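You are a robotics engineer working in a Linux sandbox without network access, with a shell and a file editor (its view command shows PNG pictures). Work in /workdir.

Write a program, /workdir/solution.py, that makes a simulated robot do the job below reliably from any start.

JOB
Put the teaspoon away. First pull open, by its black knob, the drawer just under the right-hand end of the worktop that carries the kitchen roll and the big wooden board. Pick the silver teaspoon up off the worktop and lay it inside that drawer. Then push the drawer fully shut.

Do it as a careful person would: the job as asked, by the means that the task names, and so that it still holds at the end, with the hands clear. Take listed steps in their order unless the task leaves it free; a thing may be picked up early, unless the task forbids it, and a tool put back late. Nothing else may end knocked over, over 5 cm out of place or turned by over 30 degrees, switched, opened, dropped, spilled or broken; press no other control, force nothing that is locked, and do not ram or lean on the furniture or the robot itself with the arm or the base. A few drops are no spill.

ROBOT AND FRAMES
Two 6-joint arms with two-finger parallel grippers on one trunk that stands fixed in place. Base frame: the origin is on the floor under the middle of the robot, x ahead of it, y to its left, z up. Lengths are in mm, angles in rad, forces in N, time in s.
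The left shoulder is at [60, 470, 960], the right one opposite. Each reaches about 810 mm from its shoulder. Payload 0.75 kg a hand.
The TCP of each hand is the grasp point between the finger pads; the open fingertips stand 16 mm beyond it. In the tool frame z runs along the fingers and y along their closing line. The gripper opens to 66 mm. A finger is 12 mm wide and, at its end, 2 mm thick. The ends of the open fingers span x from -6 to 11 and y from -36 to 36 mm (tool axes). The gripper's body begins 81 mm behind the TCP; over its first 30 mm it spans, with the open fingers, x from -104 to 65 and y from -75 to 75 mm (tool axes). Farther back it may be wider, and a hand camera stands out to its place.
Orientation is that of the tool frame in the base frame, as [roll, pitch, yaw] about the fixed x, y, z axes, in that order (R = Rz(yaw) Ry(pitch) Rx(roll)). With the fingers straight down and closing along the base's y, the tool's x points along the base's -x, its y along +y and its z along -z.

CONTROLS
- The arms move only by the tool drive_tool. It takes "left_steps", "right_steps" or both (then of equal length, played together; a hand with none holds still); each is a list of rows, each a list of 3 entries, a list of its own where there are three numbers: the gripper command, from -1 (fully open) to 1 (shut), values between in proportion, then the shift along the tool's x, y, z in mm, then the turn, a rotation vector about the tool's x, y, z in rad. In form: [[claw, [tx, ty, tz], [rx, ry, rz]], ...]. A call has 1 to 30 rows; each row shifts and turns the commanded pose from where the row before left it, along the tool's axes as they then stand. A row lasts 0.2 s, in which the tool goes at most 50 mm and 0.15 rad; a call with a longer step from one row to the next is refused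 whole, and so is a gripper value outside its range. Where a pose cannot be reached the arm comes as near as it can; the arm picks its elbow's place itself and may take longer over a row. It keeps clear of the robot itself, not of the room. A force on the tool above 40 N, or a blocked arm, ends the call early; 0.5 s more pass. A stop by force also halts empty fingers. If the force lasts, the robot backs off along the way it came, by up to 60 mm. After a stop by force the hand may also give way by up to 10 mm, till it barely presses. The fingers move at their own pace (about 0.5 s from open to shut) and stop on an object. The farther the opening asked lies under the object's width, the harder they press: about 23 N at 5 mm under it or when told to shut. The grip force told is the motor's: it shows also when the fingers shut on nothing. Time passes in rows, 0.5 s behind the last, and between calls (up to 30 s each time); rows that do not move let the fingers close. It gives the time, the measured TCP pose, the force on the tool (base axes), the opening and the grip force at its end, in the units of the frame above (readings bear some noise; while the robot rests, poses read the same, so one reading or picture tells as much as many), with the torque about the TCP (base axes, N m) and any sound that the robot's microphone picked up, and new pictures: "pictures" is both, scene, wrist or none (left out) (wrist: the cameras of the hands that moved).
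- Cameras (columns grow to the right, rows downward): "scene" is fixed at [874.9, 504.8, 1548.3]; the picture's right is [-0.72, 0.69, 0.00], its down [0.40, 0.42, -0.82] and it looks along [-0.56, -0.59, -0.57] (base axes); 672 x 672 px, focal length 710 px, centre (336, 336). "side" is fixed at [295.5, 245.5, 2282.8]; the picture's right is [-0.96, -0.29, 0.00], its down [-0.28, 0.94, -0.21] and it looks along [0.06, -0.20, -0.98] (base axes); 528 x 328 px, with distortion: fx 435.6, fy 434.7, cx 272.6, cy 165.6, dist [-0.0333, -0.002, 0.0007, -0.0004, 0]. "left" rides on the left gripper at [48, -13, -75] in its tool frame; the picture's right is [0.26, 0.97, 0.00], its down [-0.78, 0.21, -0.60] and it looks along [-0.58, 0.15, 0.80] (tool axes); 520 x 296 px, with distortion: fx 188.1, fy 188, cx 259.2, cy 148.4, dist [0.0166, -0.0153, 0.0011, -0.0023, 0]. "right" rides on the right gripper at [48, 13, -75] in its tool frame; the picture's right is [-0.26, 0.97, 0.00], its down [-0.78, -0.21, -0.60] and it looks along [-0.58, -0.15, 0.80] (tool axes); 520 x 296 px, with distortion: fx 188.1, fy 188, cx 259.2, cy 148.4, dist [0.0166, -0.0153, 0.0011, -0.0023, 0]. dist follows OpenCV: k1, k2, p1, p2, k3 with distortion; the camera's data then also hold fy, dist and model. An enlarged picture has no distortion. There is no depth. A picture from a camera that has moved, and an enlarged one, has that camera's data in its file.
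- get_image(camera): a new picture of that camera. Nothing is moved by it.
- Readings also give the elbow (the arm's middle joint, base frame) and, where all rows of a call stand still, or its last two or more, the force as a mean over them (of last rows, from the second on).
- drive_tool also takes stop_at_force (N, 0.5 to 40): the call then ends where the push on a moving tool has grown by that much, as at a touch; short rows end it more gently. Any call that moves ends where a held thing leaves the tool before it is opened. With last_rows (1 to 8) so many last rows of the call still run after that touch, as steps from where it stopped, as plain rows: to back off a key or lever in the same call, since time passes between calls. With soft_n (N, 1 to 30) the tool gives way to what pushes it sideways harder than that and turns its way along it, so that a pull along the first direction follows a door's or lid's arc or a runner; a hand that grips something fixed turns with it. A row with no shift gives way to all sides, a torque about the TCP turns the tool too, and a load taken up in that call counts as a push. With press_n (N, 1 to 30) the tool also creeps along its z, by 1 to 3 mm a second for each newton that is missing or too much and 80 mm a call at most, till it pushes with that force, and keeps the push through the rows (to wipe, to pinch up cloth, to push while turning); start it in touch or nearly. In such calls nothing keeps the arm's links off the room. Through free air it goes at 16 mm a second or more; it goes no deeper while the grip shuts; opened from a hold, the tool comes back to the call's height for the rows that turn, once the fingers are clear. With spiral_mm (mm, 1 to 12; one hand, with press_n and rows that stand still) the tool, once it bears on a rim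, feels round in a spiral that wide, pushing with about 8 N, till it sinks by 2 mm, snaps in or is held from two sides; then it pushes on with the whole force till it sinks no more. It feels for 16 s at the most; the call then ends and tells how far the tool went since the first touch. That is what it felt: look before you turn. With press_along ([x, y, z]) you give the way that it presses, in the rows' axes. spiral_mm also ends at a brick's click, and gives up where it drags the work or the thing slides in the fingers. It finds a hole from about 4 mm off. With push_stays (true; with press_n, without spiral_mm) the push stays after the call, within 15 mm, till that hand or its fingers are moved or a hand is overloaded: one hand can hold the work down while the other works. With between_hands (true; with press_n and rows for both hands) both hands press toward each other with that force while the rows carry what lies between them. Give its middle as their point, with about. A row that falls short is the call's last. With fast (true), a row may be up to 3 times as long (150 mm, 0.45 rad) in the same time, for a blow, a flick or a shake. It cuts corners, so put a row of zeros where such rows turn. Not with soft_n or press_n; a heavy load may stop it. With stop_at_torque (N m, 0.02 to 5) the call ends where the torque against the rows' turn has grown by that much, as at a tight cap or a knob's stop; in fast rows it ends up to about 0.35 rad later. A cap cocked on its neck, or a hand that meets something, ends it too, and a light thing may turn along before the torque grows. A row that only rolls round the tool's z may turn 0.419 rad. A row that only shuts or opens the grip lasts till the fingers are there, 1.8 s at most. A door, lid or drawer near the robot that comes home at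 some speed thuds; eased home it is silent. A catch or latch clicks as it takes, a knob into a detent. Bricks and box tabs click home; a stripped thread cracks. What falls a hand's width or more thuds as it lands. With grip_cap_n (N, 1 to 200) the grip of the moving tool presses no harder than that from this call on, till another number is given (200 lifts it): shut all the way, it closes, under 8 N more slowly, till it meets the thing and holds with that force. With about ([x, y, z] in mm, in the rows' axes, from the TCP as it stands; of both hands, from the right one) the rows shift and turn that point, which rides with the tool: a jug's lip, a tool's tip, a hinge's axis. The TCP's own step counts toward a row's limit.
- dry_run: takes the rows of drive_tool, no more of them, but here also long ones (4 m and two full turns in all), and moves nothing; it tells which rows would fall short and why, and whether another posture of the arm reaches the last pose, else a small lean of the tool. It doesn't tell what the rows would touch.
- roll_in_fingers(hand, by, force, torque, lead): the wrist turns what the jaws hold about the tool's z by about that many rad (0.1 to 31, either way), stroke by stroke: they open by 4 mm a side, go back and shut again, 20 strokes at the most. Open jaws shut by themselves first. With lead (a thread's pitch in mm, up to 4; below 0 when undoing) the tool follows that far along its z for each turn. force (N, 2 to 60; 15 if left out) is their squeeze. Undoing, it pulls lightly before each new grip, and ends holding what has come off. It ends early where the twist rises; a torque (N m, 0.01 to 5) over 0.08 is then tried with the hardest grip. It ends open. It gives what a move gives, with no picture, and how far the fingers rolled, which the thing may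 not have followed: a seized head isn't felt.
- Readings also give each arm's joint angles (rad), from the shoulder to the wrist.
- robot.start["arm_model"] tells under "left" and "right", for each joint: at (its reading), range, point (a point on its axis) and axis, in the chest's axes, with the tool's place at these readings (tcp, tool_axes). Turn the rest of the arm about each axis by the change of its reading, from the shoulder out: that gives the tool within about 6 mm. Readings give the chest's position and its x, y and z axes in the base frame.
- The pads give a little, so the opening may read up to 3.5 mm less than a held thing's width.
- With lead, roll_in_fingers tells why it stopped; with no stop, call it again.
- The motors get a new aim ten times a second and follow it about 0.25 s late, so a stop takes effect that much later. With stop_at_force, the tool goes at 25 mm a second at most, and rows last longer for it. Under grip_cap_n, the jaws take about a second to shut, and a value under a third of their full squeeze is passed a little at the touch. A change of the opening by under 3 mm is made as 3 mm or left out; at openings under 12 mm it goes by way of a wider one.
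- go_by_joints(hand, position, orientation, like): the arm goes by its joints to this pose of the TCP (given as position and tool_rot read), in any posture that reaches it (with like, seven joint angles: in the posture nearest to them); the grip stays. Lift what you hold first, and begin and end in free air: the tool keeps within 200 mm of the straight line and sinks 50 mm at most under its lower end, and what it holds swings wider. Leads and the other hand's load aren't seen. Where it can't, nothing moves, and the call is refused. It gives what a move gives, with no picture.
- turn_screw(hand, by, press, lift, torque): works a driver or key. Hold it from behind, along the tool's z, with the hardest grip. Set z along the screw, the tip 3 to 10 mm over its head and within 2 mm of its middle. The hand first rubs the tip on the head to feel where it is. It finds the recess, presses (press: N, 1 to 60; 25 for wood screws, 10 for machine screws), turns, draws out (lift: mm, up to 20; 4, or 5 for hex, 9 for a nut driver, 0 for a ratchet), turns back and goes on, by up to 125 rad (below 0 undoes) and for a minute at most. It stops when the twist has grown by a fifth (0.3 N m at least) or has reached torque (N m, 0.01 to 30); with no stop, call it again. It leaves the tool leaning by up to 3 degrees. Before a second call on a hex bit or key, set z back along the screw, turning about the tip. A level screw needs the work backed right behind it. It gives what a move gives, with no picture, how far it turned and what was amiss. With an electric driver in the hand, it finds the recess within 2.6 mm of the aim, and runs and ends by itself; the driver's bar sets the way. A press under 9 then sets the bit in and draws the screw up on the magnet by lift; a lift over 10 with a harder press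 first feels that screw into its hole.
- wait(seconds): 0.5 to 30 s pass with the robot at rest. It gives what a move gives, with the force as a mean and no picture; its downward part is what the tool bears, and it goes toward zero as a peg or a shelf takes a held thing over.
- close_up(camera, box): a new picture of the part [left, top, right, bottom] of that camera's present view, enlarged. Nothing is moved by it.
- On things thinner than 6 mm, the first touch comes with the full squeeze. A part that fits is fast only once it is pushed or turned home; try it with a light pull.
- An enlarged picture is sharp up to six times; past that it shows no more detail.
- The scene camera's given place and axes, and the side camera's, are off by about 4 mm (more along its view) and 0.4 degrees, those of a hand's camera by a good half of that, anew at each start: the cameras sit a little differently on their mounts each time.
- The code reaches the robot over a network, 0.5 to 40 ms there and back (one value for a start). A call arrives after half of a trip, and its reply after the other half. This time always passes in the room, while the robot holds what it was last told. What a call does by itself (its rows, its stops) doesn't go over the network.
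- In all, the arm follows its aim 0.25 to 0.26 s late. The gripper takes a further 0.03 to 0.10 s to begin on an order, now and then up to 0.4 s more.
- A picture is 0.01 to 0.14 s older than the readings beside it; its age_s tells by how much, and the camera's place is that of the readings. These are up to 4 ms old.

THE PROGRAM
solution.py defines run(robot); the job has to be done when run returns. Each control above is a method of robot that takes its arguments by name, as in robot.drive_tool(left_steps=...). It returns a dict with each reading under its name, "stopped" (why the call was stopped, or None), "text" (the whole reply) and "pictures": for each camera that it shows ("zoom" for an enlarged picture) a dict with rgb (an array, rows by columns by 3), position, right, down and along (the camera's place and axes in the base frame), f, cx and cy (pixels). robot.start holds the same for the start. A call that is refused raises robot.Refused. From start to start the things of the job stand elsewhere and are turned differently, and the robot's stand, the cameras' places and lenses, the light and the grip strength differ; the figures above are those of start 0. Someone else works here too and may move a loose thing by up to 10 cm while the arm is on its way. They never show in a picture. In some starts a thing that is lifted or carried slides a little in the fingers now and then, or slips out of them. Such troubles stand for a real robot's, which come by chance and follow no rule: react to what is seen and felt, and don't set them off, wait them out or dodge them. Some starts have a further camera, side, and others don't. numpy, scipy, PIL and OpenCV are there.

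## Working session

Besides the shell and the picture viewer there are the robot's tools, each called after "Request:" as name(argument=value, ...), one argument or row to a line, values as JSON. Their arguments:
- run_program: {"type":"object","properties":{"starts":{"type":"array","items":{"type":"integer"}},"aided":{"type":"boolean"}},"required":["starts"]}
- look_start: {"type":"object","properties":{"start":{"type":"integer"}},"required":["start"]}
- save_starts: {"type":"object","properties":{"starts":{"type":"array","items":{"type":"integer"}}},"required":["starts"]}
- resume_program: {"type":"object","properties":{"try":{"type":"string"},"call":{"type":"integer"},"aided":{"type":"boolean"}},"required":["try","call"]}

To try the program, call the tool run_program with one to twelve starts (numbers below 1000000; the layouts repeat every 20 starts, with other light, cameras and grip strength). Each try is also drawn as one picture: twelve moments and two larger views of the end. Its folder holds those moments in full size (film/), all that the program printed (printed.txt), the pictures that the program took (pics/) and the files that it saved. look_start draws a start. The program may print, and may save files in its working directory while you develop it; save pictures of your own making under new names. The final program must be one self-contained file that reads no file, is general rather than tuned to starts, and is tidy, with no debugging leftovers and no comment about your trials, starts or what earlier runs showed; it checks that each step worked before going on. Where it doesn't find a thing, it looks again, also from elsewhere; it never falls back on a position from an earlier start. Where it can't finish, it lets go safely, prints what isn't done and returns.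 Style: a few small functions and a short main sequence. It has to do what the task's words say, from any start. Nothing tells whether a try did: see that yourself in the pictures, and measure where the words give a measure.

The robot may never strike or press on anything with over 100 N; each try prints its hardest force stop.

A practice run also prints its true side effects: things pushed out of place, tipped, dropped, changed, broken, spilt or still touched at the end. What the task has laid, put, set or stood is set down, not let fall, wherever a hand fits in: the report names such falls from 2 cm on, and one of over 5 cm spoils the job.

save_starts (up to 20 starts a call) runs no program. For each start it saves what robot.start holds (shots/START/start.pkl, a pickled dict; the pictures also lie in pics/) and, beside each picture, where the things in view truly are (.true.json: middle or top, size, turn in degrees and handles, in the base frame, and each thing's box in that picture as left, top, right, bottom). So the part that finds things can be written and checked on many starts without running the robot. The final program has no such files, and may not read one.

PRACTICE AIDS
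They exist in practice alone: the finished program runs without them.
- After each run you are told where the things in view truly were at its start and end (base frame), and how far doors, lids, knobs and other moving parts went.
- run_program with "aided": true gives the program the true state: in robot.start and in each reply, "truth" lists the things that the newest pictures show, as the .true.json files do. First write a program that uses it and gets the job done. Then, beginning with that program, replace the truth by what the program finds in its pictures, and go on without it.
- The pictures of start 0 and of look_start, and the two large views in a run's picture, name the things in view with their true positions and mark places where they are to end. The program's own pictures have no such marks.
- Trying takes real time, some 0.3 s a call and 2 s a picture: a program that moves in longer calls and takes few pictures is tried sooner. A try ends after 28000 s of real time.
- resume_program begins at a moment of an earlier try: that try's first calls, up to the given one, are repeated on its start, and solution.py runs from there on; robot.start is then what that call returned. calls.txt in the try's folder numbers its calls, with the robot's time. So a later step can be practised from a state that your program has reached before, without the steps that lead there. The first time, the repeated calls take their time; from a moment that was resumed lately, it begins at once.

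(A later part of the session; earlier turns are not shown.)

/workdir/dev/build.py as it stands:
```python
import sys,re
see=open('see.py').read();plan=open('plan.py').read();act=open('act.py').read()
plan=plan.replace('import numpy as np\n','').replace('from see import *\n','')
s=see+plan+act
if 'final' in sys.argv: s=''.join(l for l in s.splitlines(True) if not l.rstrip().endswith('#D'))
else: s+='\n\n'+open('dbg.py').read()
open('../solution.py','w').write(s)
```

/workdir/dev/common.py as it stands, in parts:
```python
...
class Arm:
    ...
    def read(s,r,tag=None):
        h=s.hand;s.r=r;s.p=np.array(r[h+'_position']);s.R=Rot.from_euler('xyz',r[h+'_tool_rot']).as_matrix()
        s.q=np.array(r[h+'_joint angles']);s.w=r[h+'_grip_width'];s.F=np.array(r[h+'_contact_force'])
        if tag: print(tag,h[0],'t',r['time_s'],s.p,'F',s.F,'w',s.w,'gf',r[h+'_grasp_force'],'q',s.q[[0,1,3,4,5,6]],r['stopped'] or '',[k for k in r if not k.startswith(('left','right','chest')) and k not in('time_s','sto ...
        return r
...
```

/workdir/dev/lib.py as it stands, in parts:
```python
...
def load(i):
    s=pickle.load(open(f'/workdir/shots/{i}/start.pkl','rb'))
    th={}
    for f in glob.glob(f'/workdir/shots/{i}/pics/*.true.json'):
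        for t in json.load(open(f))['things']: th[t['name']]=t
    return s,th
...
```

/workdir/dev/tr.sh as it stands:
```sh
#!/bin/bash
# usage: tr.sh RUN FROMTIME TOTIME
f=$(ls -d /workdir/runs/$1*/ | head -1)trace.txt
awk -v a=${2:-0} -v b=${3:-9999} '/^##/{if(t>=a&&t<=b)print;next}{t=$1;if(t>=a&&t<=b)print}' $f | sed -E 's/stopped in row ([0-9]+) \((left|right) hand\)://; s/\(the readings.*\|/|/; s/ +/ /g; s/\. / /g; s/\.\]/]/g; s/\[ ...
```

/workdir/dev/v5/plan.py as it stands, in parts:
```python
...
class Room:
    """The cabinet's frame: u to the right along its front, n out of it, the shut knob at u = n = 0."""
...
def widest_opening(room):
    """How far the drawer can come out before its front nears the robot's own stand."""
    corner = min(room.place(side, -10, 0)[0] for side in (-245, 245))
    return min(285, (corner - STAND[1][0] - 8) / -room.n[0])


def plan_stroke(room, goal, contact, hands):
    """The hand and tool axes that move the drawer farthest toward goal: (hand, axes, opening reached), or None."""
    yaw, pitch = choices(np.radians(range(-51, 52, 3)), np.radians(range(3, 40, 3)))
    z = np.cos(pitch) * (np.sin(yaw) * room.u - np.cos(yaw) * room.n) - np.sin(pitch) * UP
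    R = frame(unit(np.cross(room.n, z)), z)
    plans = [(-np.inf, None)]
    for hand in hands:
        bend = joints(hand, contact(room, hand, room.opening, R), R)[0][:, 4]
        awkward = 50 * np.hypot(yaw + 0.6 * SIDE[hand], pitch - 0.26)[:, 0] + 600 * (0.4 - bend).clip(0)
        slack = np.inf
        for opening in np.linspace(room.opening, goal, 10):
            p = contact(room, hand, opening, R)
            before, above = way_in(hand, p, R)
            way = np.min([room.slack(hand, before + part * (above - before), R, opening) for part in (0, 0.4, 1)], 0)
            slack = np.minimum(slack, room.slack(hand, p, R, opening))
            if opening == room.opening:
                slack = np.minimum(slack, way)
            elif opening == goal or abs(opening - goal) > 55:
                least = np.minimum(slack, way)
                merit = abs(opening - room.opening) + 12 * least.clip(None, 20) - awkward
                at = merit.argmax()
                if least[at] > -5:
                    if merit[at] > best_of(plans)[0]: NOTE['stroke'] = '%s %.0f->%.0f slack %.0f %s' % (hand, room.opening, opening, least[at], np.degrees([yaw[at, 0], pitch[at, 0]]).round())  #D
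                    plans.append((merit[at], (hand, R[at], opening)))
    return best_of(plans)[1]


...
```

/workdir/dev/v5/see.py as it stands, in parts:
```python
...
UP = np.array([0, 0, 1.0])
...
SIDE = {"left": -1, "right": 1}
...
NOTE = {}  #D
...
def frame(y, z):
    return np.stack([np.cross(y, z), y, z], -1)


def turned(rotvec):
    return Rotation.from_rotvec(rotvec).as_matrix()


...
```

Request:
run_program(
  starts=[300,301,302,303,304,305,306,307,308,309],
)

```text
start 300: the program ran to its end; ended at 188 s after 102 calls; force stops 1, the hardest at 40 N; side effects: none; picture: runs/076_start300/film.png
truly, at the start (base frame, mm): cutlery drawer middle [745.0, -272.0, 763.0], slid to 0.0 (shut 0.0, open 410.0); teaspoon middle [598.0, -169.0, 917.0], turned 12.0 degrees; magnetic planner middle [-40.0, -988.0, 1070.0], turned 135.0 degrees
truly, at the end (base frame, mm): cutlery drawer middle [745.0, -272.0, 763.0], slid to 0.0 (shut 0.0, open 410.0); teaspoon middle [626.0, -291.0, 743.0], turned 55.0 degrees; toddler beaker middle [525.0, -355.0, 953.0], turned -135.0 degrees
truly, parts that move: cutlery drawer slides from 0 (shut) to 410 (open) mm: 0 at the start, 0 to 272 on the way, 0 at the end; cereal cupboard door turns from 0 (shut) to 100 (open) degrees: 0 at the start, 0 to 0 on the way, 0 at the end

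start 301: the program ran to its end; ended at 178 s after 95 calls; force stops 0; side effects: none; picture: runs/076_start301/film.png
truly, at the start (base frame, mm): cutlery drawer middle [745.0, -272.0, 763.0], slid to 0.0 (shut 0.0, open 410.0); teaspoon middle [634.0, -160.0, 917.0], turned -109.0 degrees; magnetic planner middle [-40.0, -988.0, 1070.0], turned 135.0 degrees
truly, at the end (base frame, mm): cutlery drawer middle [745.0, -272.0, 763.0], slid to 0.0 (shut 0.0, open 410.0); teaspoon middle [640.0, -280.0, 743.0], turned -155.0 degrees; far1 drawer top [796.0, -322.0, 736.0], turned -135.0 degrees; toddler beaker middle [524.0, -354.0, 953.0], turned -135.0 degrees; magnetic planner middle [-40.0, -988.0, 1070.0], turned 135.0 degrees
truly, parts that move: cutlery drawer slides from 0 (shut) to 410 (open) mm: 0 at the start, 0 to 275.1 on the way, 0 at the end; cereal cupboard door turns from 0 (shut) to 100 (open) degrees: 0 at the start, 0 to 0 on the way, 0 at the end

start 302: the program ran to its end; ended at 152 s after 81 calls; force stops 0; side effects: none; picture: runs/076_start302/film.png
truly, at the start (base frame, mm): cutlery drawer middle [781.0, -519.0, 763.0], slid to 0.0 (shut 0.0, open 410.0); teaspoon middle [671.0, -483.0, 917.0], turned 118.0 degrees; toddler beaker middle [588.0, -684.0, 953.0], turned -135.0 degrees
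truly, at the end (base frame, mm): cutlery drawer middle [781.0, -519.0, 763.0], slid to -0.0 (shut 0.0, open 410.0); teaspoon middle [676.0, -544.0, 743.0], turned 78.0 degrees; toddler beaker middle [588.0, -684.0, 953.0], turned -135.0 degrees
truly, parts that move: cutlery drawer slides from 0 (shut) to 410 (open) mm: 0 at the start, 0 to 291.8 on the way, -0 at the end; cereal cupboard door turns from 0 (shut) to 100 (open) degrees: 0 at the start, 0 to 0 on the way, 0 at the end

start 303: the program ran to its end; ended at 161 s after 84 calls; force stops 0; side effects: none; picture: runs/076_start303/film.png
truly, at the start (base frame, mm): cutlery drawer middle [710.0, -165.0, 763.0], slid to 0.0 (shut 0.0, open 410.0); teaspoon middle [628.0, -199.0, 917.0], turned -14.0 degrees; magnetic planner middle [-75.0, -882.0, 1070.0], turned 135.0 degrees
truly, at the end (base frame, mm): cutlery drawer middle [710.0, -165.0, 763.0], slid to 0.0 (shut 0.0, open 410.0); teaspoon middle [629.0, -170.0, 743.0], turned 37.0 degrees; magnetic planner middle [-75.0, -882.0, 1070.0], turned 135.0 degrees
truly, parts that move: cutlery drawer slides from 0 (shut) to 410 (open) mm: 0 at the start, 0 to 278 on the way, 0 at the end; cereal cupboard door turns from 0 (shut) to 100 (open) degrees: 0 at the start, 0 to 0 on the way, 0 at the end; utensil drawer slides from 0 (shut) to 410 (open) mm: 0 at the start, 0 to 0 on the way, 0 at the end

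start 304: the program ran to its end; ended at 282 s after 161 calls; force stops 0; side effects: none; picture: runs/076_start304/film.png
truly, at the start (base frame, mm): cutlery drawer middle [769.0, 35.0, 763.0], slid to 0.0 (shut 0.0, open 410.0); teaspoon middle [806.0, 102.0, 917.0], turned -113.0 degrees
truly, at the end (base frame, mm): cutlery drawer middle [623.0, 35.0, 763.0], slid to 145.9 (shut 0.0, open 410.0); teaspoon middle [806.0, 102.0, 917.0], turned -113.0 degrees
truly, parts that move: cutlery drawer slides from 0 (shut) to 410 (open) mm: 0 at the start, 0 to 147.8 on the way, 145.9 at the end; cereal cupboard door turns from 0 (shut) to 100 (open) degrees: 0 at the start, 0 to 0 on the way, 0 at the end
Not done: opening the drawer, laying the spoon in the drawer, shutting the drawer (the drawer did not open far enough).

start 305: the program ran to its end; ended at 184 s after 98 calls; force stops 1, the hardest at 52 N; side effects: none; picture: runs/076_start305/film.png
truly, at the start (base frame, mm): cutlery drawer middle [710.0, -236.0, 763.0], slid to 0.0 (shut 0.0, open 410.0); teaspoon middle [612.0, -203.0, 917.0], turned -77.0 degrees; magnetic planner middle [-76.0, -952.0, 1070.0], turned 135.0 degrees
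truly, at the end (base frame, mm): cutlery drawer middle [710.0, -236.0, 763.0], slid to 0.0 (shut 0.0, open 410.0); teaspoon middle [607.0, -276.0, 743.0], turned 26.0 degrees; toddler beaker middle [508.0, -339.0, 953.0], turned -135.0 degrees; magnetic planner middle [-76.0, -952.0, 1070.0], turned 135.0 degrees
truly, parts that move: cutlery drawer slides from 0 (shut) to 410 (open) mm: 0 at the start, 0 to 280.3 on the way, 0 at the end; cereal cupboard door turns from 0 (shut) to 100 (open) degrees: 0 at the start, 0 to 0 on the way, 0 at the end

start 306: the program ran to its end; ended at 274 s after 152 calls; force stops 4, the hardest at 49 N; side effects: none; picture: runs/076_start306/film.png
truly, at the start (base frame, mm): cutlery drawer middle [710.0, -236.0, 763.0], slid to 0.0 (shut 0.0, open 410.0); teaspoon middle [607.0, -93.0, 917.0], turned 160.0 degrees
truly, at the end (base frame, mm): cutlery drawer middle [710.0, -236.0, 763.0], slid to 0.0 (shut 0.0, open 410.0); teaspoon middle [640.0, -192.0, 743.0], turned -140.0 degrees; magnetic planner middle [-76.0, -952.0, 1070.0], turned 135.0 degrees
truly, parts that move: cutlery drawer slides from 0 (shut) to 410 (open) mm: 0 at the start, 0 to 274.6 on the way, 0 at the end; cereal cupboard door turns from 0 (shut) to 100 (open) degrees: 0 at the start, 0 to 0 on the way, 0 at the end

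start 307: the program ran to its end; ended at 136 s after 76 calls; force stops 0; side effects: none; picture: runs/076_start307/film.png
truly, at the start (base frame, mm): cutlery drawer middle [781.0, -378.0, 763.0], slid to 0.0 (shut 0.0, open 410.0); teaspoon middle [679.0, -245.0, 917.0], turned 170.0 degrees; toddler beaker middle [556.0, -457.0, 953.0], turned -135.0 degrees
truly, at the end (base frame, mm): cutlery drawer middle [781.0, -378.0, 763.0], slid to -0.0 (shut 0.0, open 410.0); teaspoon middle [691.0, -367.0, 743.0], turned -148.0 degrees; toddler beaker middle [556.0, -457.0, 953.0], turned -135.0 degrees
truly, parts that move: cutlery drawer slides from 0 (shut) to 410 (open) mm: 0 at the start, 0 to 278.2 on the way, -0 at the end; cereal cupboard door turns from 0 (shut) to 100 (open) degrees: 0 at the start, 0 to 0 on the way, 0 at the end

start 308: the program ran to its end; ended at 225 s after 129 calls; force stops 4, the hardest at 53 N; side effects: none; picture: runs/076_start308/film.png
truly, at the start (base frame, mm): cutlery drawer middle [710.0, -236.0, 763.0], slid to 0.0 (shut 0.0, open 410.0); teaspoon middle [528.0, -227.0, 917.0], turned 114.0 degrees; magnetic planner middle [-75.0, -952.0, 1070.0], turned 135.0 degrees
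truly, at the end (base frame, mm): cutlery drawer middle [710.0, -236.0, 763.0], slid to 0.0 (shut 0.0, open 410.0); teaspoon middle [610.0, -275.0, 743.0], turned 42.0 degrees; magnetic planner middle [-75.0, -952.0, 1070.0], turned 135.0 degrees
truly, parts that move: cutlery drawer slides from 0 (shut) to 410 (open) mm: 0 at the start, 0 to 278.5 on the way, 0 at the end; cereal cupboard door turns from 0 (shut) to 100 (open) degrees: 0 at the start, 0 to 0 on the way, 0 at the end

start 309: the program ran to its end; ended at 200 s after 111 calls; force stops 3, the hardest at 48 N; side effects: none; picture: runs/076_start309/film.png
truly, at the start (base frame, mm): cutlery drawer middle [781.0, -236.0, 763.0], slid to 0.0 (shut 0.0, open 410.0); teaspoon middle [647.0, -107.0, 917.0], turned -140.0 degrees; magnetic planner middle [-5.0, -952.0, 1070.0], turned 135.0 degrees; toddler beaker middle [595.0, -395.0, 953.0], turned -135.0 degrees
truly, at the end (base frame, mm): cutlery drawer middle [781.0, -236.0, 763.0], slid to 0.1 (shut 0.0, open 410.0); teaspoon middle [690.0, -242.0, 743.0], turned -132.0 degrees; magnetic planner middle [-5.0, -952.0, 1070.0], turned 135.0 degrees
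truly, parts that move: cutlery drawer slides from 0 (shut) to 410 (open) mm: 0 at the start, 0 to 276.9 on the way, 0.1 at the end; cereal cupboard door turns from 0 (shut) to 100 (open) degrees: 0 at the start, 0 to 0 on the way, 0 at the end
```

View /workdir/runs/076_start306/film.png

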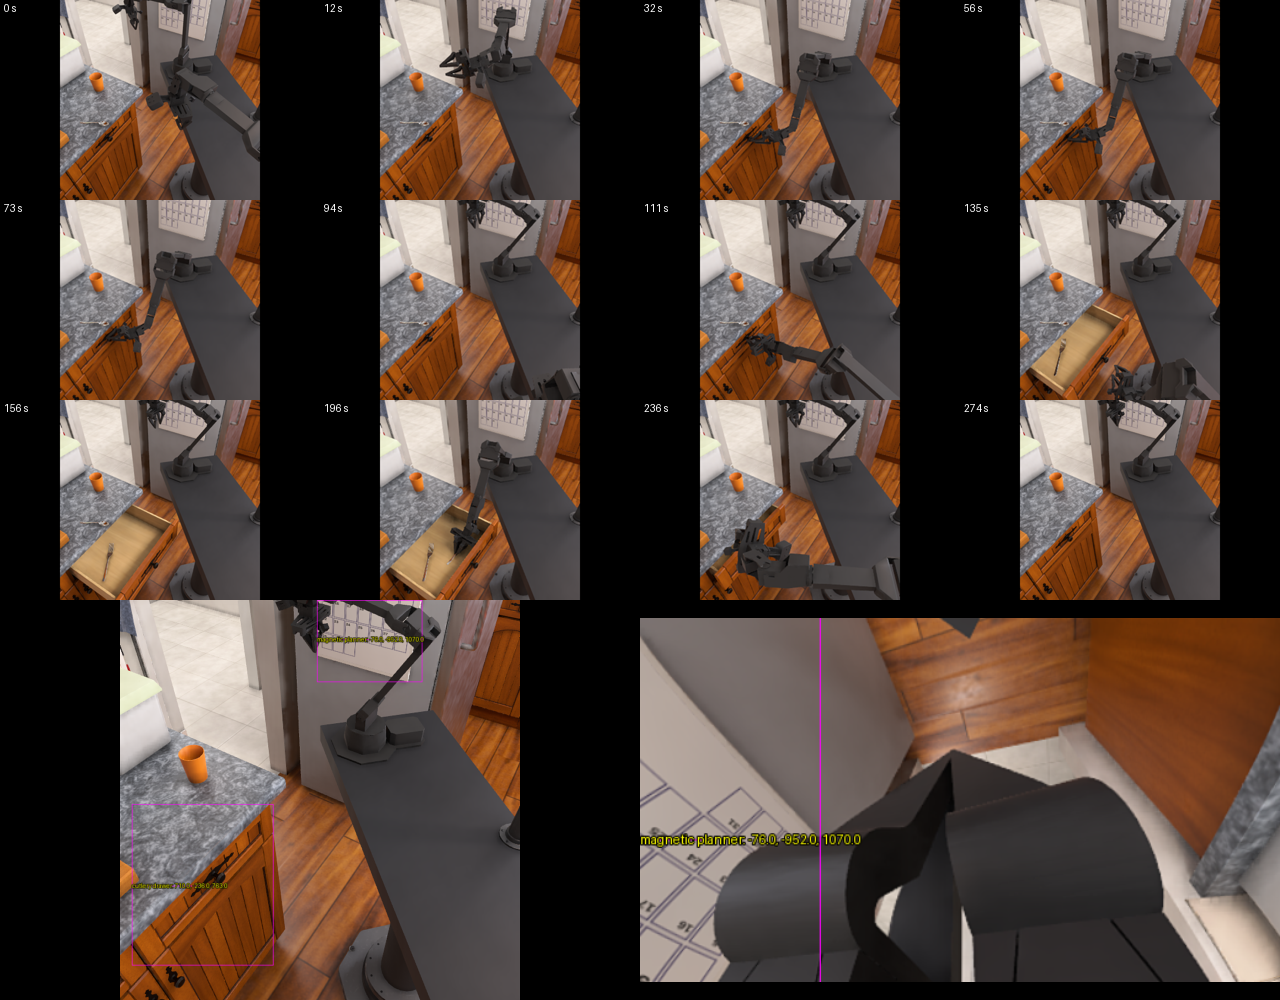

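View /workdir/runs/076_start304/film.png

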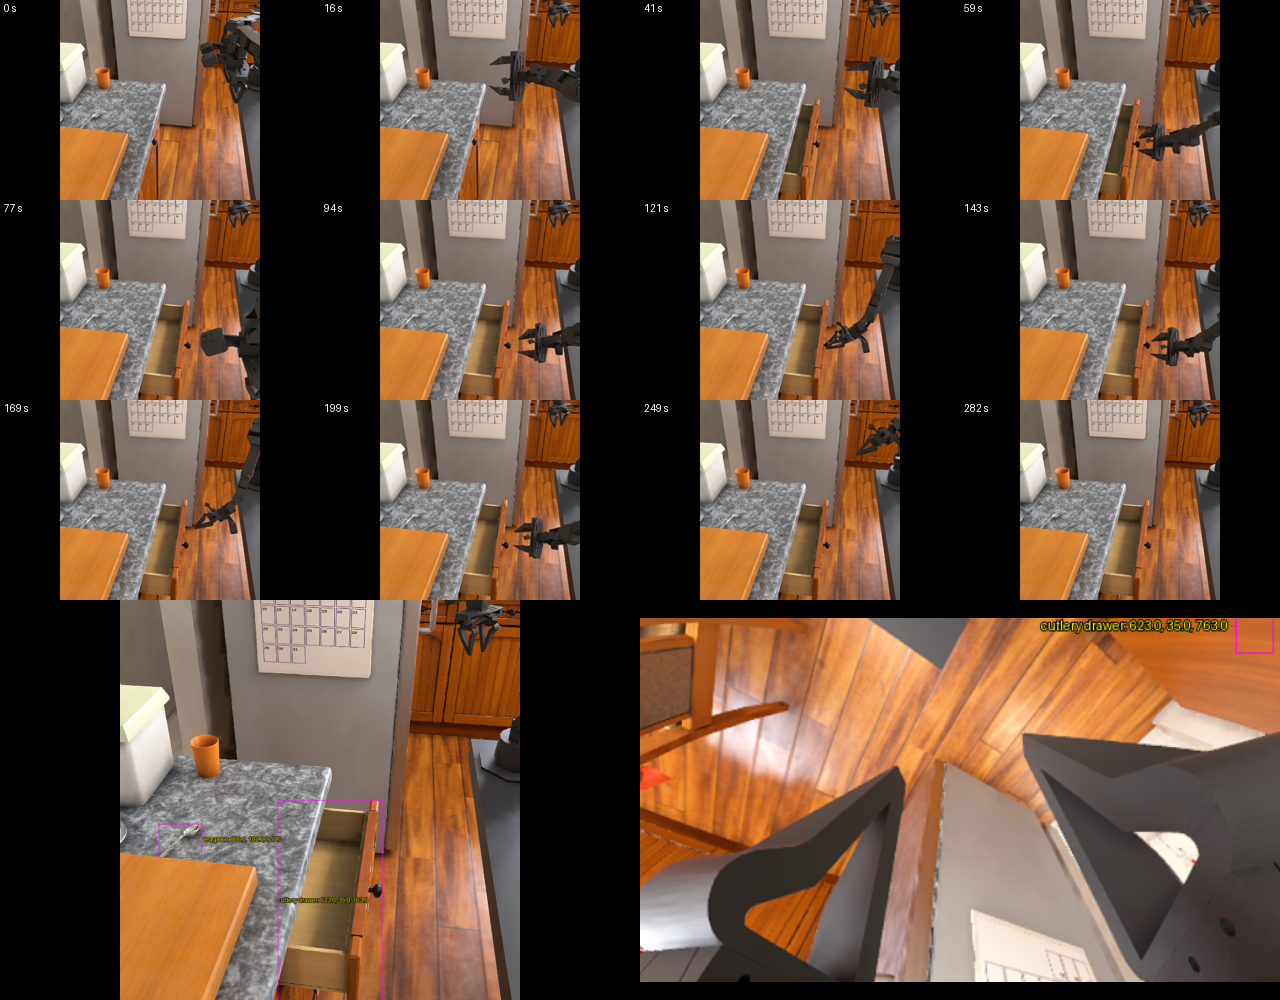

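```bash
cd /workdir/runs; ls 076_start306; cat 076_start30*/printed.txt; head -5 076_start306/calls.txt; grep -c go_by 076_start306/calls.txt
```

```text
calls.txt
film
film.png
pics
printed.txt
solution.py
Not done: opening the drawer, laying the spoon in the drawer, shutting the drawer (the drawer did not open far enough).
1 1.1 s drive_tool
2 2.4 s drive_tool
3 4.1 s go_by_joints
4 5.8 s go_by_joints
5 7.1 s go_by_joints
23
```

Request:
run_program(
  starts=[310,311,312,313,314,315,316,317,318,319],
)

```text
start 310: the program ran to its end; ended at 189 s after 100 calls; force stops 0; side effects: none; picture: runs/077_start310/film.png
truly, at the start (base frame, mm): cutlery drawer middle [710.0, -236.0, 763.0], slid to 0.0 (shut 0.0, open 410.0); teaspoon middle [553.0, -175.0, 917.0], turned -75.0 degrees; magnetic planner middle [-76.0, -952.0, 1070.0], turned 135.0 degrees
truly, at the end (base frame, mm): cutlery drawer middle [710.0, -236.0, 763.0], slid to 0.0 (shut 0.0, open 410.0); teaspoon middle [611.0, -251.0, 743.0], turned -170.0 degrees; magnetic planner middle [-76.0, -952.0, 1070.0], turned 135.0 degrees
truly, parts that move: cutlery drawer slides from 0 (shut) to 410 (open) mm: 0 at the start, 0 to 274.5 on the way, 0 at the end; cereal cupboard door turns from 0 (shut) to 100 (open) degrees: 0 at the start, 0 to 0 on the way, 0 at the end; utensil drawer slides from 0 (shut) to 410 (open) mm: 0 at the start, 0 to 0 on the way, 0 at the end

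start 311: the program ran to its end; ended at 189 s after 110 calls; force stops 1, the hardest at 40 N; side effects: none; picture: runs/077_start311/film.png
truly, at the start (base frame, mm): cutlery drawer middle [745.0, -272.0, 763.0], slid to 0.0 (shut 0.0, open 410.0); teaspoon middle [576.0, -240.0, 917.0], turned -165.0 degrees; magnetic planner middle [-40.0, -988.0, 1070.0], turned 135.0 degrees
truly, at the end (base frame, mm): cutlery drawer middle [745.0, -272.0, 763.0], slid to 0.0 (shut 0.0, open 410.0); teaspoon middle [637.0, -284.0, 743.0], turned -135.0 degrees; magnetic planner middle [-40.0, -988.0, 1070.0], turned 135.0 degrees
truly, parts that move: cutlery drawer slides from 0 (shut) to 410 (open) mm: 0 at the start, 0 to 278.7 on the way, 0 at the end; cereal cupboard door turns from 0 (shut) to 100 (open) degrees: 0 at the start, 0 to 0 on the way, 0 at the end

start 312: the program ran to its end; ended at 320 s after 168 calls; force stops 1, the hardest at 40 N; side effects: none; picture: runs/077_start312/film.png
truly, at the start (base frame, mm): cutlery drawer middle [675.0, -272.0, 763.0], slid to 0.0 (shut 0.0, open 410.0); teaspoon middle [622.0, -209.0, 917.0], turned -39.0 degrees; toddler beaker middle [467.0, -368.0, 953.0], turned -135.0 degrees
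truly, at the end (base frame, mm): cutlery drawer middle [631.0, -228.0, 763.0], slid to 61.9 (shut 0.0, open 410.0); teaspoon middle [518.0, -213.0, 743.0], turned 45.0 degrees; toddler beaker middle [467.0, -368.0, 953.0], turned -135.0 degrees
truly, parts that move: cutlery drawer slides from 0 (shut) to 410 (open) mm: 0 at the start, 0 to 236.6 on the way, 61.9 at the end; cereal cupboard door turns from 0 (shut) to 100 (open) degrees: 0 at the start, 0 to 0 on the way, 0 at the end; utensil drawer slides from 0 (shut) to 410 (open) mm: 0 at the start, 0 to 0 on the way, 0 at the end
Not done: shutting the drawer (I cannot see the drawer fully shut).

start 313: the program ran to its end; ended at 195 s after 105 calls; force stops 0; side effects: none; picture: runs/077_start313/film.png
truly, at the start (base frame, mm): cutlery drawer middle [710.0, -236.0, 763.0], slid to 0.0 (shut 0.0, open 410.0); teaspoon middle [679.0, -269.0, 917.0], turned -90.0 degrees; toddler beaker middle [639.0, -469.0, 953.0], turned -135.0 degrees
truly, at the end (base frame, mm): cutlery drawer middle [710.0, -236.0, 763.0], slid to 0.0 (shut 0.0, open 410.0); teaspoon middle [607.0, -249.0, 743.0], turned -138.0 degrees; magnetic planner middle [-76.0, -952.0, 1070.0], turned 135.0 degrees
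truly, parts that move: cutlery drawer slides from 0 (shut) to 410 (open) mm: 0 at the start, 0 to 272.1 on the way, 0 at the end; cereal cupboard door turns from 0 (shut) to 100 (open) degrees: 0 at the start, 0 to 0 on the way, 0 at the end

start 314: the program ran to its end; ended at 218 s after 120 calls; force stops 0; side effects: none; picture: runs/077_start314/film.png
truly, at the start (base frame, mm): cutlery drawer middle [710.0, -307.0, 763.0], slid to 0.0 (shut 0.0, open 410.0); teaspoon middle [659.0, -270.0, 917.0], turned -102.0 degrees; magnetic planner middle [-76.0, -1023.0, 1070.0], turned 135.0 degrees; toddler beaker middle [517.0, -418.0, 953.0], turned -135.0 degrees
truly, at the end (base frame, mm): cutlery drawer middle [710.0, -307.0, 763.0], slid to 0.0 (shut 0.0, open 410.0); teaspoon middle [604.0, -310.0, 743.0], turned -137.0 degrees; toddler beaker middle [517.0, -418.0, 953.0], turned -135.0 degrees
truly, parts that move: cutlery drawer slides from 0 (shut) to 410 (open) mm: 0 at the start, 0 to 280.7 on the way, 0 at the end; cereal cupboard door turns from 0 (shut) to 100 (open) degrees: 0 at the start, 0 to 0 on the way, 0 at the end

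start 315: the program ran to its end; ended at 188 s after 99 calls; force stops 0; side effects: none; picture: runs/077_start315/film.png
truly, at the start (base frame, mm): cutlery drawer middle [710.0, -307.0, 763.0], slid to 0.0 (shut 0.0, open 410.0); teaspoon middle [617.0, -185.0, 917.0], turned 139.0 degrees; magnetic planner middle [-76.0, -1023.0, 1070.0], turned 135.0 degrees
truly, at the end (base frame, mm): cutlery drawer middle [710.0, -307.0, 763.0], slid to 0.0 (shut 0.0, open 410.0); teaspoon middle [623.0, -315.0, 743.0], turned -122.0 degrees; toddler beaker middle [570.0, -420.0, 953.0], turned -135.0 degrees
truly, parts that move: cutlery drawer slides from 0 (shut) to 410 (open) mm: 0 at the start, 0 to 276.9 on the way, 0 at the end; cereal cupboard door turns from 0 (shut) to 100 (open) degrees: 0 at the start, 0 to 0 on the way, 0 at the end; utensil drawer slides from 0 (shut) to 410 (open) mm: 0 at the start, 0 to 0 on the way, 0 at the end

start 316: the program ran to its end; ended at 196 s after 103 calls; force stops 0; side effects: none; picture: runs/077_start316/film.png
truly, at the start (base frame, mm): cutlery drawer middle [675.0, -272.0, 763.0], slid to 0.0 (shut 0.0, open 410.0); teaspoon middle [540.0, -194.0, 917.0], turned -80.0 degrees; toddler beaker middle [579.0, -480.0, 953.0], turned -135.0 degrees
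truly, at the end (base frame, mm): cutlery drawer middle [675.0, -272.0, 763.0], slid to 0.0 (shut 0.0, open 410.0); teaspoon middle [548.0, -275.0, 743.0], turned -134.0 degrees; toddler beaker middle [579.0, -480.0, 953.0], turned -135.0 degrees
truly, parts that move: cutlery drawer slides from 0 (shut) to 410 (open) mm: 0 at the start, 0 to 226.2 on the way, 0 at the end; cereal cupboard door turns from 0 (shut) to 100 (open) degrees: 0 at the start, 0 to 0 on the way, 0 at the end; utensil drawer slides from 0 (shut) to 410 (open) mm: 0 at the start, 0 to 0 on the way, 0 at the end

start 317: the program ran to its end; ended at 192 s after 101 calls; force stops 1, the hardest at 55 N; side effects: none; picture: runs/077_start317/film.png
truly, at the start (base frame, mm): cutlery drawer middle [710.0, -236.0, 763.0], slid to 0.0 (shut 0.0, open 410.0); teaspoon middle [673.0, -230.0, 917.0], turned -31.0 degrees; toddler beaker middle [603.0, -316.0, 953.0], turned -135.0 degrees
truly, at the end (base frame, mm): cutlery drawer middle [710.0, -236.0, 763.0], slid to -0.0 (shut 0.0, open 410.0); teaspoon middle [695.0, -223.0, 743.0], turned 26.0 degrees; magnetic planner middle [-75.0, -952.0, 1070.0], turned 135.0 degrees
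truly, parts that move: cutlery drawer slides from 0 (shut) to 410 (open) mm: 0 at the start, 0 to 274.3 on the way, -0 at the end; cereal cupboard door turns from 0 (shut) to 100 (open) degrees: 0 at the start, 0 to 0 on the way, 0 at the end

start 318: the program ran to its end; ended at 225 s after 125 calls; force stops 0; side effects: none; picture: runs/077_start318/film.png
truly, at the start (base frame, mm): cutlery drawer middle [710.0, -378.0, 763.0], slid to 0.0 (shut 0.0, open 410.0); teaspoon middle [598.0, -494.0, 917.0], turned 37.0 degrees
truly, at the end (base frame, mm): cutlery drawer middle [710.0, -378.0, 763.0], slid to 0.0 (shut 0.0, open 410.0); teaspoon middle [611.0, -388.0, 743.0], turned 44.0 degrees
truly, parts that move: cutlery drawer slides from 0 (shut) to 410 (open) mm: 0 at the start, 0 to 276.6 on the way, 0 at the end; cereal cupboard door turns from 0 (shut) to 100 (open) degrees: 0 at the start, 0 to 0 on the way, 0 at the end

start 319: the program ran to its end; ended at 198 s after 104 calls; force stops 1, the hardest at 40 N; side effects: none; picture: runs/077_start319/film.png
truly, at the start (base frame, mm): cutlery drawer middle [710.0, -236.0, 763.0], slid to 0.0 (shut 0.0, open 410.0); teaspoon middle [598.0, -81.0, 917.0], turned 28.0 degrees
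truly, at the end (base frame, mm): cutlery drawer middle [710.0, -236.0, 763.0], slid to 0.0 (shut 0.0, open 410.0); teaspoon middle [621.0, -253.0, 743.0], turned 44.0 degrees
truly, parts that move: cutlery drawer slides from 0 (shut) to 410 (open) mm: 0 at the start, 0 to 278.2 on the way, 0 at the end; cereal cupboard door turns from 0 (shut) to 100 (open) degrees: 0 at the start, 0 to 0 on the way, 0 at the end; utensil drawer slides from 0 (shut) to 410 (open) mm: 0 at the start, 0 to 0 on the way, 0 at the end
```

```bash
cd /workdir/dev && cat > t43.py <<'E'
from lib import *
import lib,os,sys
from plan import *
import see,plan
seen=set()
for i in range(20):
    s,th=load(i);k,n,u=lib.frame(th)
    key=tuple((k[:2]/5).round())
    if key in seen or i==4: continue
    seen.add(key)
    r=Room(k,n);out=[]
    for o in (widest_opening(r)-8,200,150,100,80,62,45,25):
        r.opening=o
        p=plan_stroke(r,0,on_panel,SIDE)
        out.append(see.NOTE['stroke'].replace('slack ','s').replace('ight','').replace('eft','').replace('. ',' ').replace('.]',']').replace('  ',' ') if p else 'none')
    print(i,k[:2],*out,sep=' | ')
E
python3 t43.py; ./tr.sh 075_start216 140 215 150 | grep -E -A7 "stroke" | sed -E 's/spoon \[.*//' | head -40
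```

```text
0 | [ 593. -119.] | l 277->62 s22 [ 6 24] | l 200->67 s22 [ 9 21] | r 150->0 s18 [-6 21] | r 100->0 s21 [-24 21] | r 80->0 s21 [-30 18] | r 62->0 s20 [-33 18] | r 45->0 s20 [-33 18] | r 25->0 s20 [-33 18]
2 | [ 628. -366.] | r 277->0 s8 [ 3 39] | r 200->0 s20 [-3 18] | r 150->0 s21 [-24 21] | r 100->0 s20 [-33 18] | r 80->0 s20 [-33 18] | r 62->0 s22 [-33 15] | r 45->0 s22 [-33 15] | r 25->0 s22 [-33 15]
3 | [557. -13.] | l 277->0 s20 [18 18] | l 200->0 s20 [18 18] | l 150->0 s20 [18 18] | l 100->0 s20 [18 18] | l 80->0 s20 [18 18] | r 62->0 s21 [-24 21] | r 45->0 s21 [-24 21] | r 25->0 s20 [-33 18]
5 | [557. -83.] | l 277->62 s24 [24 15] | l 200->67 s29 [24 15] | l 150->67 s29 [24 15] | r 100->0 s18 [-6 21] | r 80->0 s20 [-18 24] | r 62->0 s21 [-24 21] | r 45->0 s21 [-24 21] | r 25->0 s20 [-33 18]
7 | [ 628. -225.] | l 277->185 s31 [18 15] | r 200->0 s20 [-3 18] | r 150->0 s21 [-24 21] | r 100->0 s20 [-33 18] | r 80->0 s20 [-33 18] | r 62->0 s22 [-33 15] | r 45->0 s22 [-33 15] | r 25->0 s22 [-33 15]
9 | [628. -83.] | l 277->92 s25 [15 21] | l 200->67 s21 [ 3 27] | r 150->0 s21 [-24 21] | r 100->0 s20 [-33 18] | r 80->0 s20 [-33 18] | r 62->0 s22 [-33 15] | r 45->0 s22 [-33 15] | r 25->0 s22 [-33 15]
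12 | [ 522. -119.] | l 243->81 s21 [30 9] | l 200->67 s21 [27 12] | l 150->67 s21 [27 12] | l 100->56 s32 [24 12] | l 80->62 s23 [27 9] | l 62->55 s32 [24 12] | r 45->0 s21 [-9 21] | r 25->0 s20 [-21 24]
14 | [ 557. -154.] | l 277->62 s23 [ 9 18] | l 200->67 s26 [12 18] | l 150->67 s26 [12 18] | r 100->0 s20 [-3 18] | r 80->0 s20 [-18 24] | r 62->0 s21 [-24 21] | r 45->0 s21 [-24 21] | r 25->0 s20 [-33 18]
18 | [ 557. -225.] | l 277->123 s23 [15 15] | l 200->133 s25 [21 12] | r 150->67 s20 [-6 36] | r 100->0 s20 [-3 18] | r 80->0 s20 [-18 24] | r 62->0 s21 [-24 21] | r 45->0 s21 [-24 21] | r 25->0 s20 [-33 18]
## stroke left 82->64 slack 23 [27 9]
155.7 l [-174 199 1154] F[5 14 -2] w0.0 g20 q[0.36 0.18 1.57 1.5 0.88 2.75] | 81.2 
159.2 l [-177 155 804] F[4 11 10] w0.0 g19 q[0.4 0.96 1.59 2.11 1.05 1.79] | 81.2 
159.9 l [-176 156 802] F[4 8 8] w0.0 g19 q[0.4 0.96 1.58 2.11 1.06 1.78] | 81.2 
161.6 l [-135 114 786] F[2 14 9] w0.0 g19 q[0.51 1.07 1.42 2.2 0.98 1.79] | 81.2 
163.0 l [-135 70 787] F[4 23 11] w0.0 g20 q[0.53 1.16 1.17 2.13 0.87 1.95] | 63.4 
164.7 l [-176 141 779] F[-5 -14 -13] w0.0 g19 q[0.41 1.04 1.49 2.1 1.02 1.83] | 62.8 
168.4 l [-176 185 1162] F[0 -3 -8] w0.0 g20 q[0.37 0.22 1.51 1.5 0.86 2.77] | 62.8 
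--
## stroke right 63->56 slack 20 [-24 36]
173.9 r [396 -16 1107] F[1 -1 -1] w29.6 g0 q[0.26 -0.5 1.89 0 1.77 -0 ] | 62.8 
175.8 r [204 119 1202] F[11 -10 -11] w29.6 g0 q[1.33 -0 1.37 -0.96 1.8 -1.03] | 62.8 
179.3 r [161 124 854] F[-1 3 5] w0.0 g19 q[1.29 0.49 1.94 -1.09 1.16 -0.13] | 62.8 
180.0 r [163 123 848] F[-3 3 4] w0.0 g20 q[1.29 0.5 1.95 -1.09 1.15 -0.12] | 62.8 
181.8 r [139 92 789] F[11 -3 7] w0.0 g20 q[1.19 0.67 1.89 -1.19 1.05 -0.05] | 62.8 
182.9 r [132 62 785] F[-9 5 -3] w0.0 g19 q[1.11 0.68 1.91 -1.26 1 -0.04] | 62.8 
184.6 r [162 115 836] F[-12 4 -8] w0.0 g20 q[1.27 0.53 1.95 -1.1 1.13 -0.12] | 62.8 
--
## stroke left 63->56 slack 31 [24 12]
194.2 l [-263 636 1106] F[3 2 -6] w0.0 g19 q[-0.2 -0.5 1.89 0 1.77 0 ] | 62.8 
196.9 l [-170 182 1160] F[3 13 -3] w0.0 g20 q[0.41 0.2 1.5 1.38 0.79 2.75] | 62.8 
200.4 l [-171 140 809] F[3 11 8] w0.0 g20 q[0.44 0.93 1.58 2.15 0.93 1.68] | 62.8 
201.1 l [-172 139 809] F[5 9 8] w0.0 g19 q[0.44 0.93 1.57 2.14 0.94 1.68] | 62.8 
202.8 l [-134 95 787] F[3 15 9] w0.0 g20 q[0.54 1.06 1.37 2.22 0.85 1.68] | 62.8 
204.2 l [-134 62 787] F[3 23 12] w0.0 g20 q[0.56 1.14 1.18 2.15 0.78 1.81] | 55.4 
205.9 l [-171 135 784] F[-4 -14 -14] w0.0 g19 q[0.45 0.99 1.52 2.15 0.93 1.69] | 55.3 
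--
## stroke right 55->0 slack 18 [0 33]
```

```bash
cd /workdir/dev && python3 - <<'E'
s=open('plan.py').read()
s=s.replace("elif opening == goal or abs(opening - goal) > 55:","elif opening == goal or min(abs(opening - goal), abs(opening - room.opening)) > 50:")
open('plan.py','w').write(s)
E
cat > t44.py <<'E'
from lib import *
import lib,os,sys
from plan import *
import see,plan
seen=set();rng=np.random.default_rng(0)
for i in range(20):
    s,th=load(i);k,n,u=lib.frame(th)
    key=tuple((k[:2]/5).round())
    if key in seen: continue
    seen.add(key)
    for rep in range(6 if i==12 else 2):
        r=Room(k+np.r_[rng.normal(0,5,2),0],turned(rng.normal(0,0.01)*UP)@n);out=[]
        for goal,contact in ((widest_opening(r),on_knob),(0,on_panel)):
            for _ in range(6):
                p=plan_stroke(r,goal,contact,SIDE)
                out.append(see.NOTE['stroke'].replace('slack ','s').replace('ight','').replace('eft','').replace('. ',' ').replace('.]',']').replace('  ',' ') if p else 'NONE')
                if not p: break
                r.opening=p[2]+(rng.uniform(-12,0) if goal else rng.uniform(0,10))
                if p[2]==goal: break
        print(i,*out,sep=' | ')
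E
python3 t44.py
```

```text
0 | r 0->190 s20 [-39 18] | l 178->285 s26 [33 12] | l 283->63 s22 [ 6 21] | r 72->0 s20 [-33 18]
0 | r 0->190 s19 [-39 18] | l 188->285 s28 [33 12] | l 273->91 s25 [15 18] | r 100->0 s22 [-24 18]
2 | r 0->285 s21 [-24 21] | r 279->0 s4 [ 3 39]
2 | r 0->285 s21 [-24 21] | r 281->0 s8 [ 3 39]
3 | l 0->222 s26 [24 12] | l 221->285 s31 [33 15] | l 281->0 s21 [15 18]
3 | l 0->222 s22 [27 9] | l 218->285 s31 [33 15] | l 279->0 s26 [18 18]
4 | l 0->95 s24 [33 15] | l 87->153 s20 [27 33] | l 148->224 s-1 [42 39] | NONE | r 216->72 s-3 [-39 39] | r 78->0 s27 [-30 15]
4 | l 0->95 s27 [33 15] | l 90->155 s20 [27 33] | r 144->207 s-2 [-48 30] | NONE | r 205->91 s-0 [-39 39] | r 99->0 s22 [-30 15]
5 | r 0->127 s20 [-39 18] | l 116->285 s23 [33 12] | l 278->62 s25 [24 15] | r 70->0 s23 [-21 21]
5 | r 0->127 s20 [-39 18] | l 116->285 s21 [33 12] | l 280->62 s25 [24 15] | r 65->0 s23 [-21 21]
7 | r 0->285 s18 [-27 21] | r 274->0 s8 [-9 33]
7 | r 0->285 s18 [-27 21] | l 279->155 s20 [ 0 18] | r 159->0 s21 [-24 21]
9 | r 0->127 s14 [-42 21] | l 124->285 s26 [30 9] | l 279->62 s21 [ 3 24] | r 67->0 s20 [-33 18]
9 | r 0->158 s9 [-45 21] | l 158->285 s30 [30 12] | l 274->91 s23 [15 24] | r 99->0 s20 [-33 18]
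12 | r 0->146 s21 [-24 21] | l 146->263 s22 [33 12] | l 263->58 s31 [24 12] | r 60->0 s20 [-3 18]
12 | r 0->140 s18 [-27 21] | l 131->253 s23 [33 12] | l 250->56 s27 [24 12] | r 65->0 s15 [-3 33]
12 | r 0->135 s18 [-27 21] | l 124->244 s24 [33 12] | l 241->0 s19 [ 3 18]
12 | r 0->141 s21 [-24 21] | l 138->254 s24 [33 12] | l 248->55 s29 [24 12] | r 64->0 s15 [-3 33]
12 | r 0->145 s18 [-27 21] | l 138->262 s25 [33 12] | l 261->58 s33 [24 12] | r 64->0 s18 [-3 33]
12 | r 0->134 s21 [-24 21] | l 124->241 s22 [33 12] | l 233->52 s32 [24 12] | l 58->0 s17 [ 3 18]
14 | r 0->190 s19 [-24 21] | l 183->285 s23 [33 12] | l 283->63 s23 [ 9 18] | r 69->0 s22 [-18 21]
14 | r 0->158 s20 [-33 18] | l 157->285 s27 [30 12] | l 275->61 s22 [ 6 21] | r 65->0 s21 [-24 21]
18 | r 0->222 s19 [-15 21] | l 220->285 s23 [30 12] | l 273->121 s24 [15 15] | r 125->0 s17 [ 3 33]
18 | r 0->190 s21 [-24 21] | l 189->285 s29 [33 9] | l 275->122 s27 [15 15] | r 131->58 s20 [-24 36] | r 59->0 s21 [-24 21]
```

```bash
cd /workdir/dev && python3 build.py && python3 -c "import ast;ast.parse(open('../solution.py').read())"
```

```text
(no output)
```

Request:
run_program(
  starts=[312,216,304,232,236],
  aided=true,
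)

```text
start 312: the program ran to its end; ended at 186 s after 104 calls; force stops 1, the hardest at 40 N; side effects: none; picture: runs/078_start312/film.png
truly, at the start (base frame, mm): cutlery drawer middle [675.0, -272.0, 763.0], slid to 0.0 (shut 0.0, open 410.0); teaspoon middle [622.0, -209.0, 917.0], turned -39.0 degrees; toddler beaker middle [467.0, -368.0, 953.0], turned -135.0 degrees
truly, at the end (base frame, mm): cutlery drawer middle [675.0, -271.0, 763.0], slid to 0.1 (shut 0.0, open 410.0); teaspoon middle [568.0, -262.0, 743.0], turned 46.0 degrees; toddler beaker middle [467.0, -368.0, 953.0], turned -135.0 degrees
truly, parts that move: cutlery drawer slides from 0 (shut) to 410 (open) mm: 0 at the start, 0 to 238.5 on the way, 0.1 at the end; cereal cupboard door turns from 0 (shut) to 100 (open) degrees: 0 at the start, 0 to 0 on the way, 0 at the end; utensil drawer slides from 0 (shut) to 410 (open) mm: 0 at the start, 0 to 0 on the way, 0 at the end

start 216: the program ran to its end; ended at 179 s after 101 calls; force stops 1, the hardest at 40 N; side effects: none; picture: runs/078_start216/film.png
truly, at the start (base frame, mm): cutlery drawer middle [675.0, -272.0, 763.0], slid to 0.0 (shut 0.0, open 410.0); teaspoon middle [540.0, -194.0, 917.0], turned -80.0 degrees; toddler beaker middle [579.0, -480.0, 953.0], turned -135.0 degrees
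truly, at the end (base frame, mm): cutlery drawer middle [675.0, -271.0, 763.0], slid to 0.0 (shut 0.0, open 410.0); teaspoon middle [558.0, -270.0, 743.0], turned -137.0 degrees; toddler beaker middle [579.0, -480.0, 953.0], turned -135.0 degrees
truly, parts that move: cutlery drawer slides from 0 (shut) to 410 (open) mm: 0 at the start, 0 to 241.9 on the way, 0 at the end; cereal cupboard door turns from 0 (shut) to 100 (open) degrees: 0 at the start, 0 to 0 on the way, 0 at the end

start 304: the program ran to its end; ended at 286 s after 175 calls; force stops 0; side effects: none; picture: runs/078_start304/film.png
truly, at the start (base frame, mm): cutlery drawer middle [769.0, 35.0, 763.0], slid to 0.0 (shut 0.0, open 410.0); teaspoon middle [806.0, 102.0, 917.0], turned -113.0 degrees
truly, at the end (base frame, mm): cutlery drawer middle [627.0, 35.0, 763.0], slid to 142.1 (shut 0.0, open 410.0); teaspoon middle [806.0, 102.0, 917.0], turned -113.0 degrees
truly, parts that move: cutlery drawer slides from 0 (shut) to 410 (open) mm: 0 at the start, 0 to 199.9 on the way, 142.1 at the end; cereal cupboard door turns from 0 (shut) to 100 (open) degrees: 0 at the start, 0 to 0 on the way, 0 at the end
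Not done: opening the drawer, laying the spoon in the drawer, shutting the drawer (the drawer did not open far enough).

start 232: the program ran to its end; ended at 180 s after 101 calls; force stops 0; side effects: none; picture: runs/078_start232/film.png
truly, at the start (base frame, mm): cutlery drawer middle [675.0, -272.0, 763.0], slid to 0.0 (shut 0.0, open 410.0); teaspoon middle [622.0, -209.0, 917.0], turned -39.0 degrees; toddler beaker middle [467.0, -368.0, 953.0], turned -135.0 degrees
truly, at the end (base frame, mm): cutlery drawer middle [674.0, -271.0, 763.0], slid to 0.8 (shut 0.0, open 410.0); teaspoon middle [571.0, -257.0, 743.0], turned 47.0 degrees; toddler beaker middle [467.0, -368.0, 953.0], turned -135.0 degrees
truly, parts that move: cutlery drawer slides from 0 (shut) to 410 (open) mm: 0 at the start, 0 to 242.6 on the way, 0.8 at the end; cereal cupboard door turns from 0 (shut) to 100 (open) degrees: 0 at the start, 0 to 0 on the way, 0 at the end; utensil drawer slides from 0 (shut) to 410 (open) mm: 0 at the start, 0 to 0 on the way, 0 at the end

start 236: the program ran to its end; ended at 184 s after 101 calls; force stops 1, the hardest at 40 N; side effects: none; picture: runs/078_start236/film.png
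truly, at the start (base frame, mm): cutlery drawer middle [675.0, -272.0, 763.0], slid to 0.0 (shut 0.0, open 410.0); teaspoon middle [540.0, -194.0, 917.0], turned -80.0 degrees; toddler beaker middle [579.0, -480.0, 953.0], turned -135.0 degrees
truly, at the end (base frame, mm): cutlery drawer middle [675.0, -272.0, 763.0], slid to -0.0 (shut 0.0, open 410.0); teaspoon middle [562.0, -258.0, 743.0], turned -138.0 degrees; toddler beaker middle [579.0, -480.0, 953.0], turned -135.0 degrees
truly, parts that move: cutlery drawer slides from 0 (shut) to 410 (open) mm: 0 at the start, 0 to 246.8 on the way, -0 at the end; cereal cupboard door turns from 0 (shut) to 100 (open) degrees: 0 at the start, 0 to 0 on the way, 0 at the end
```

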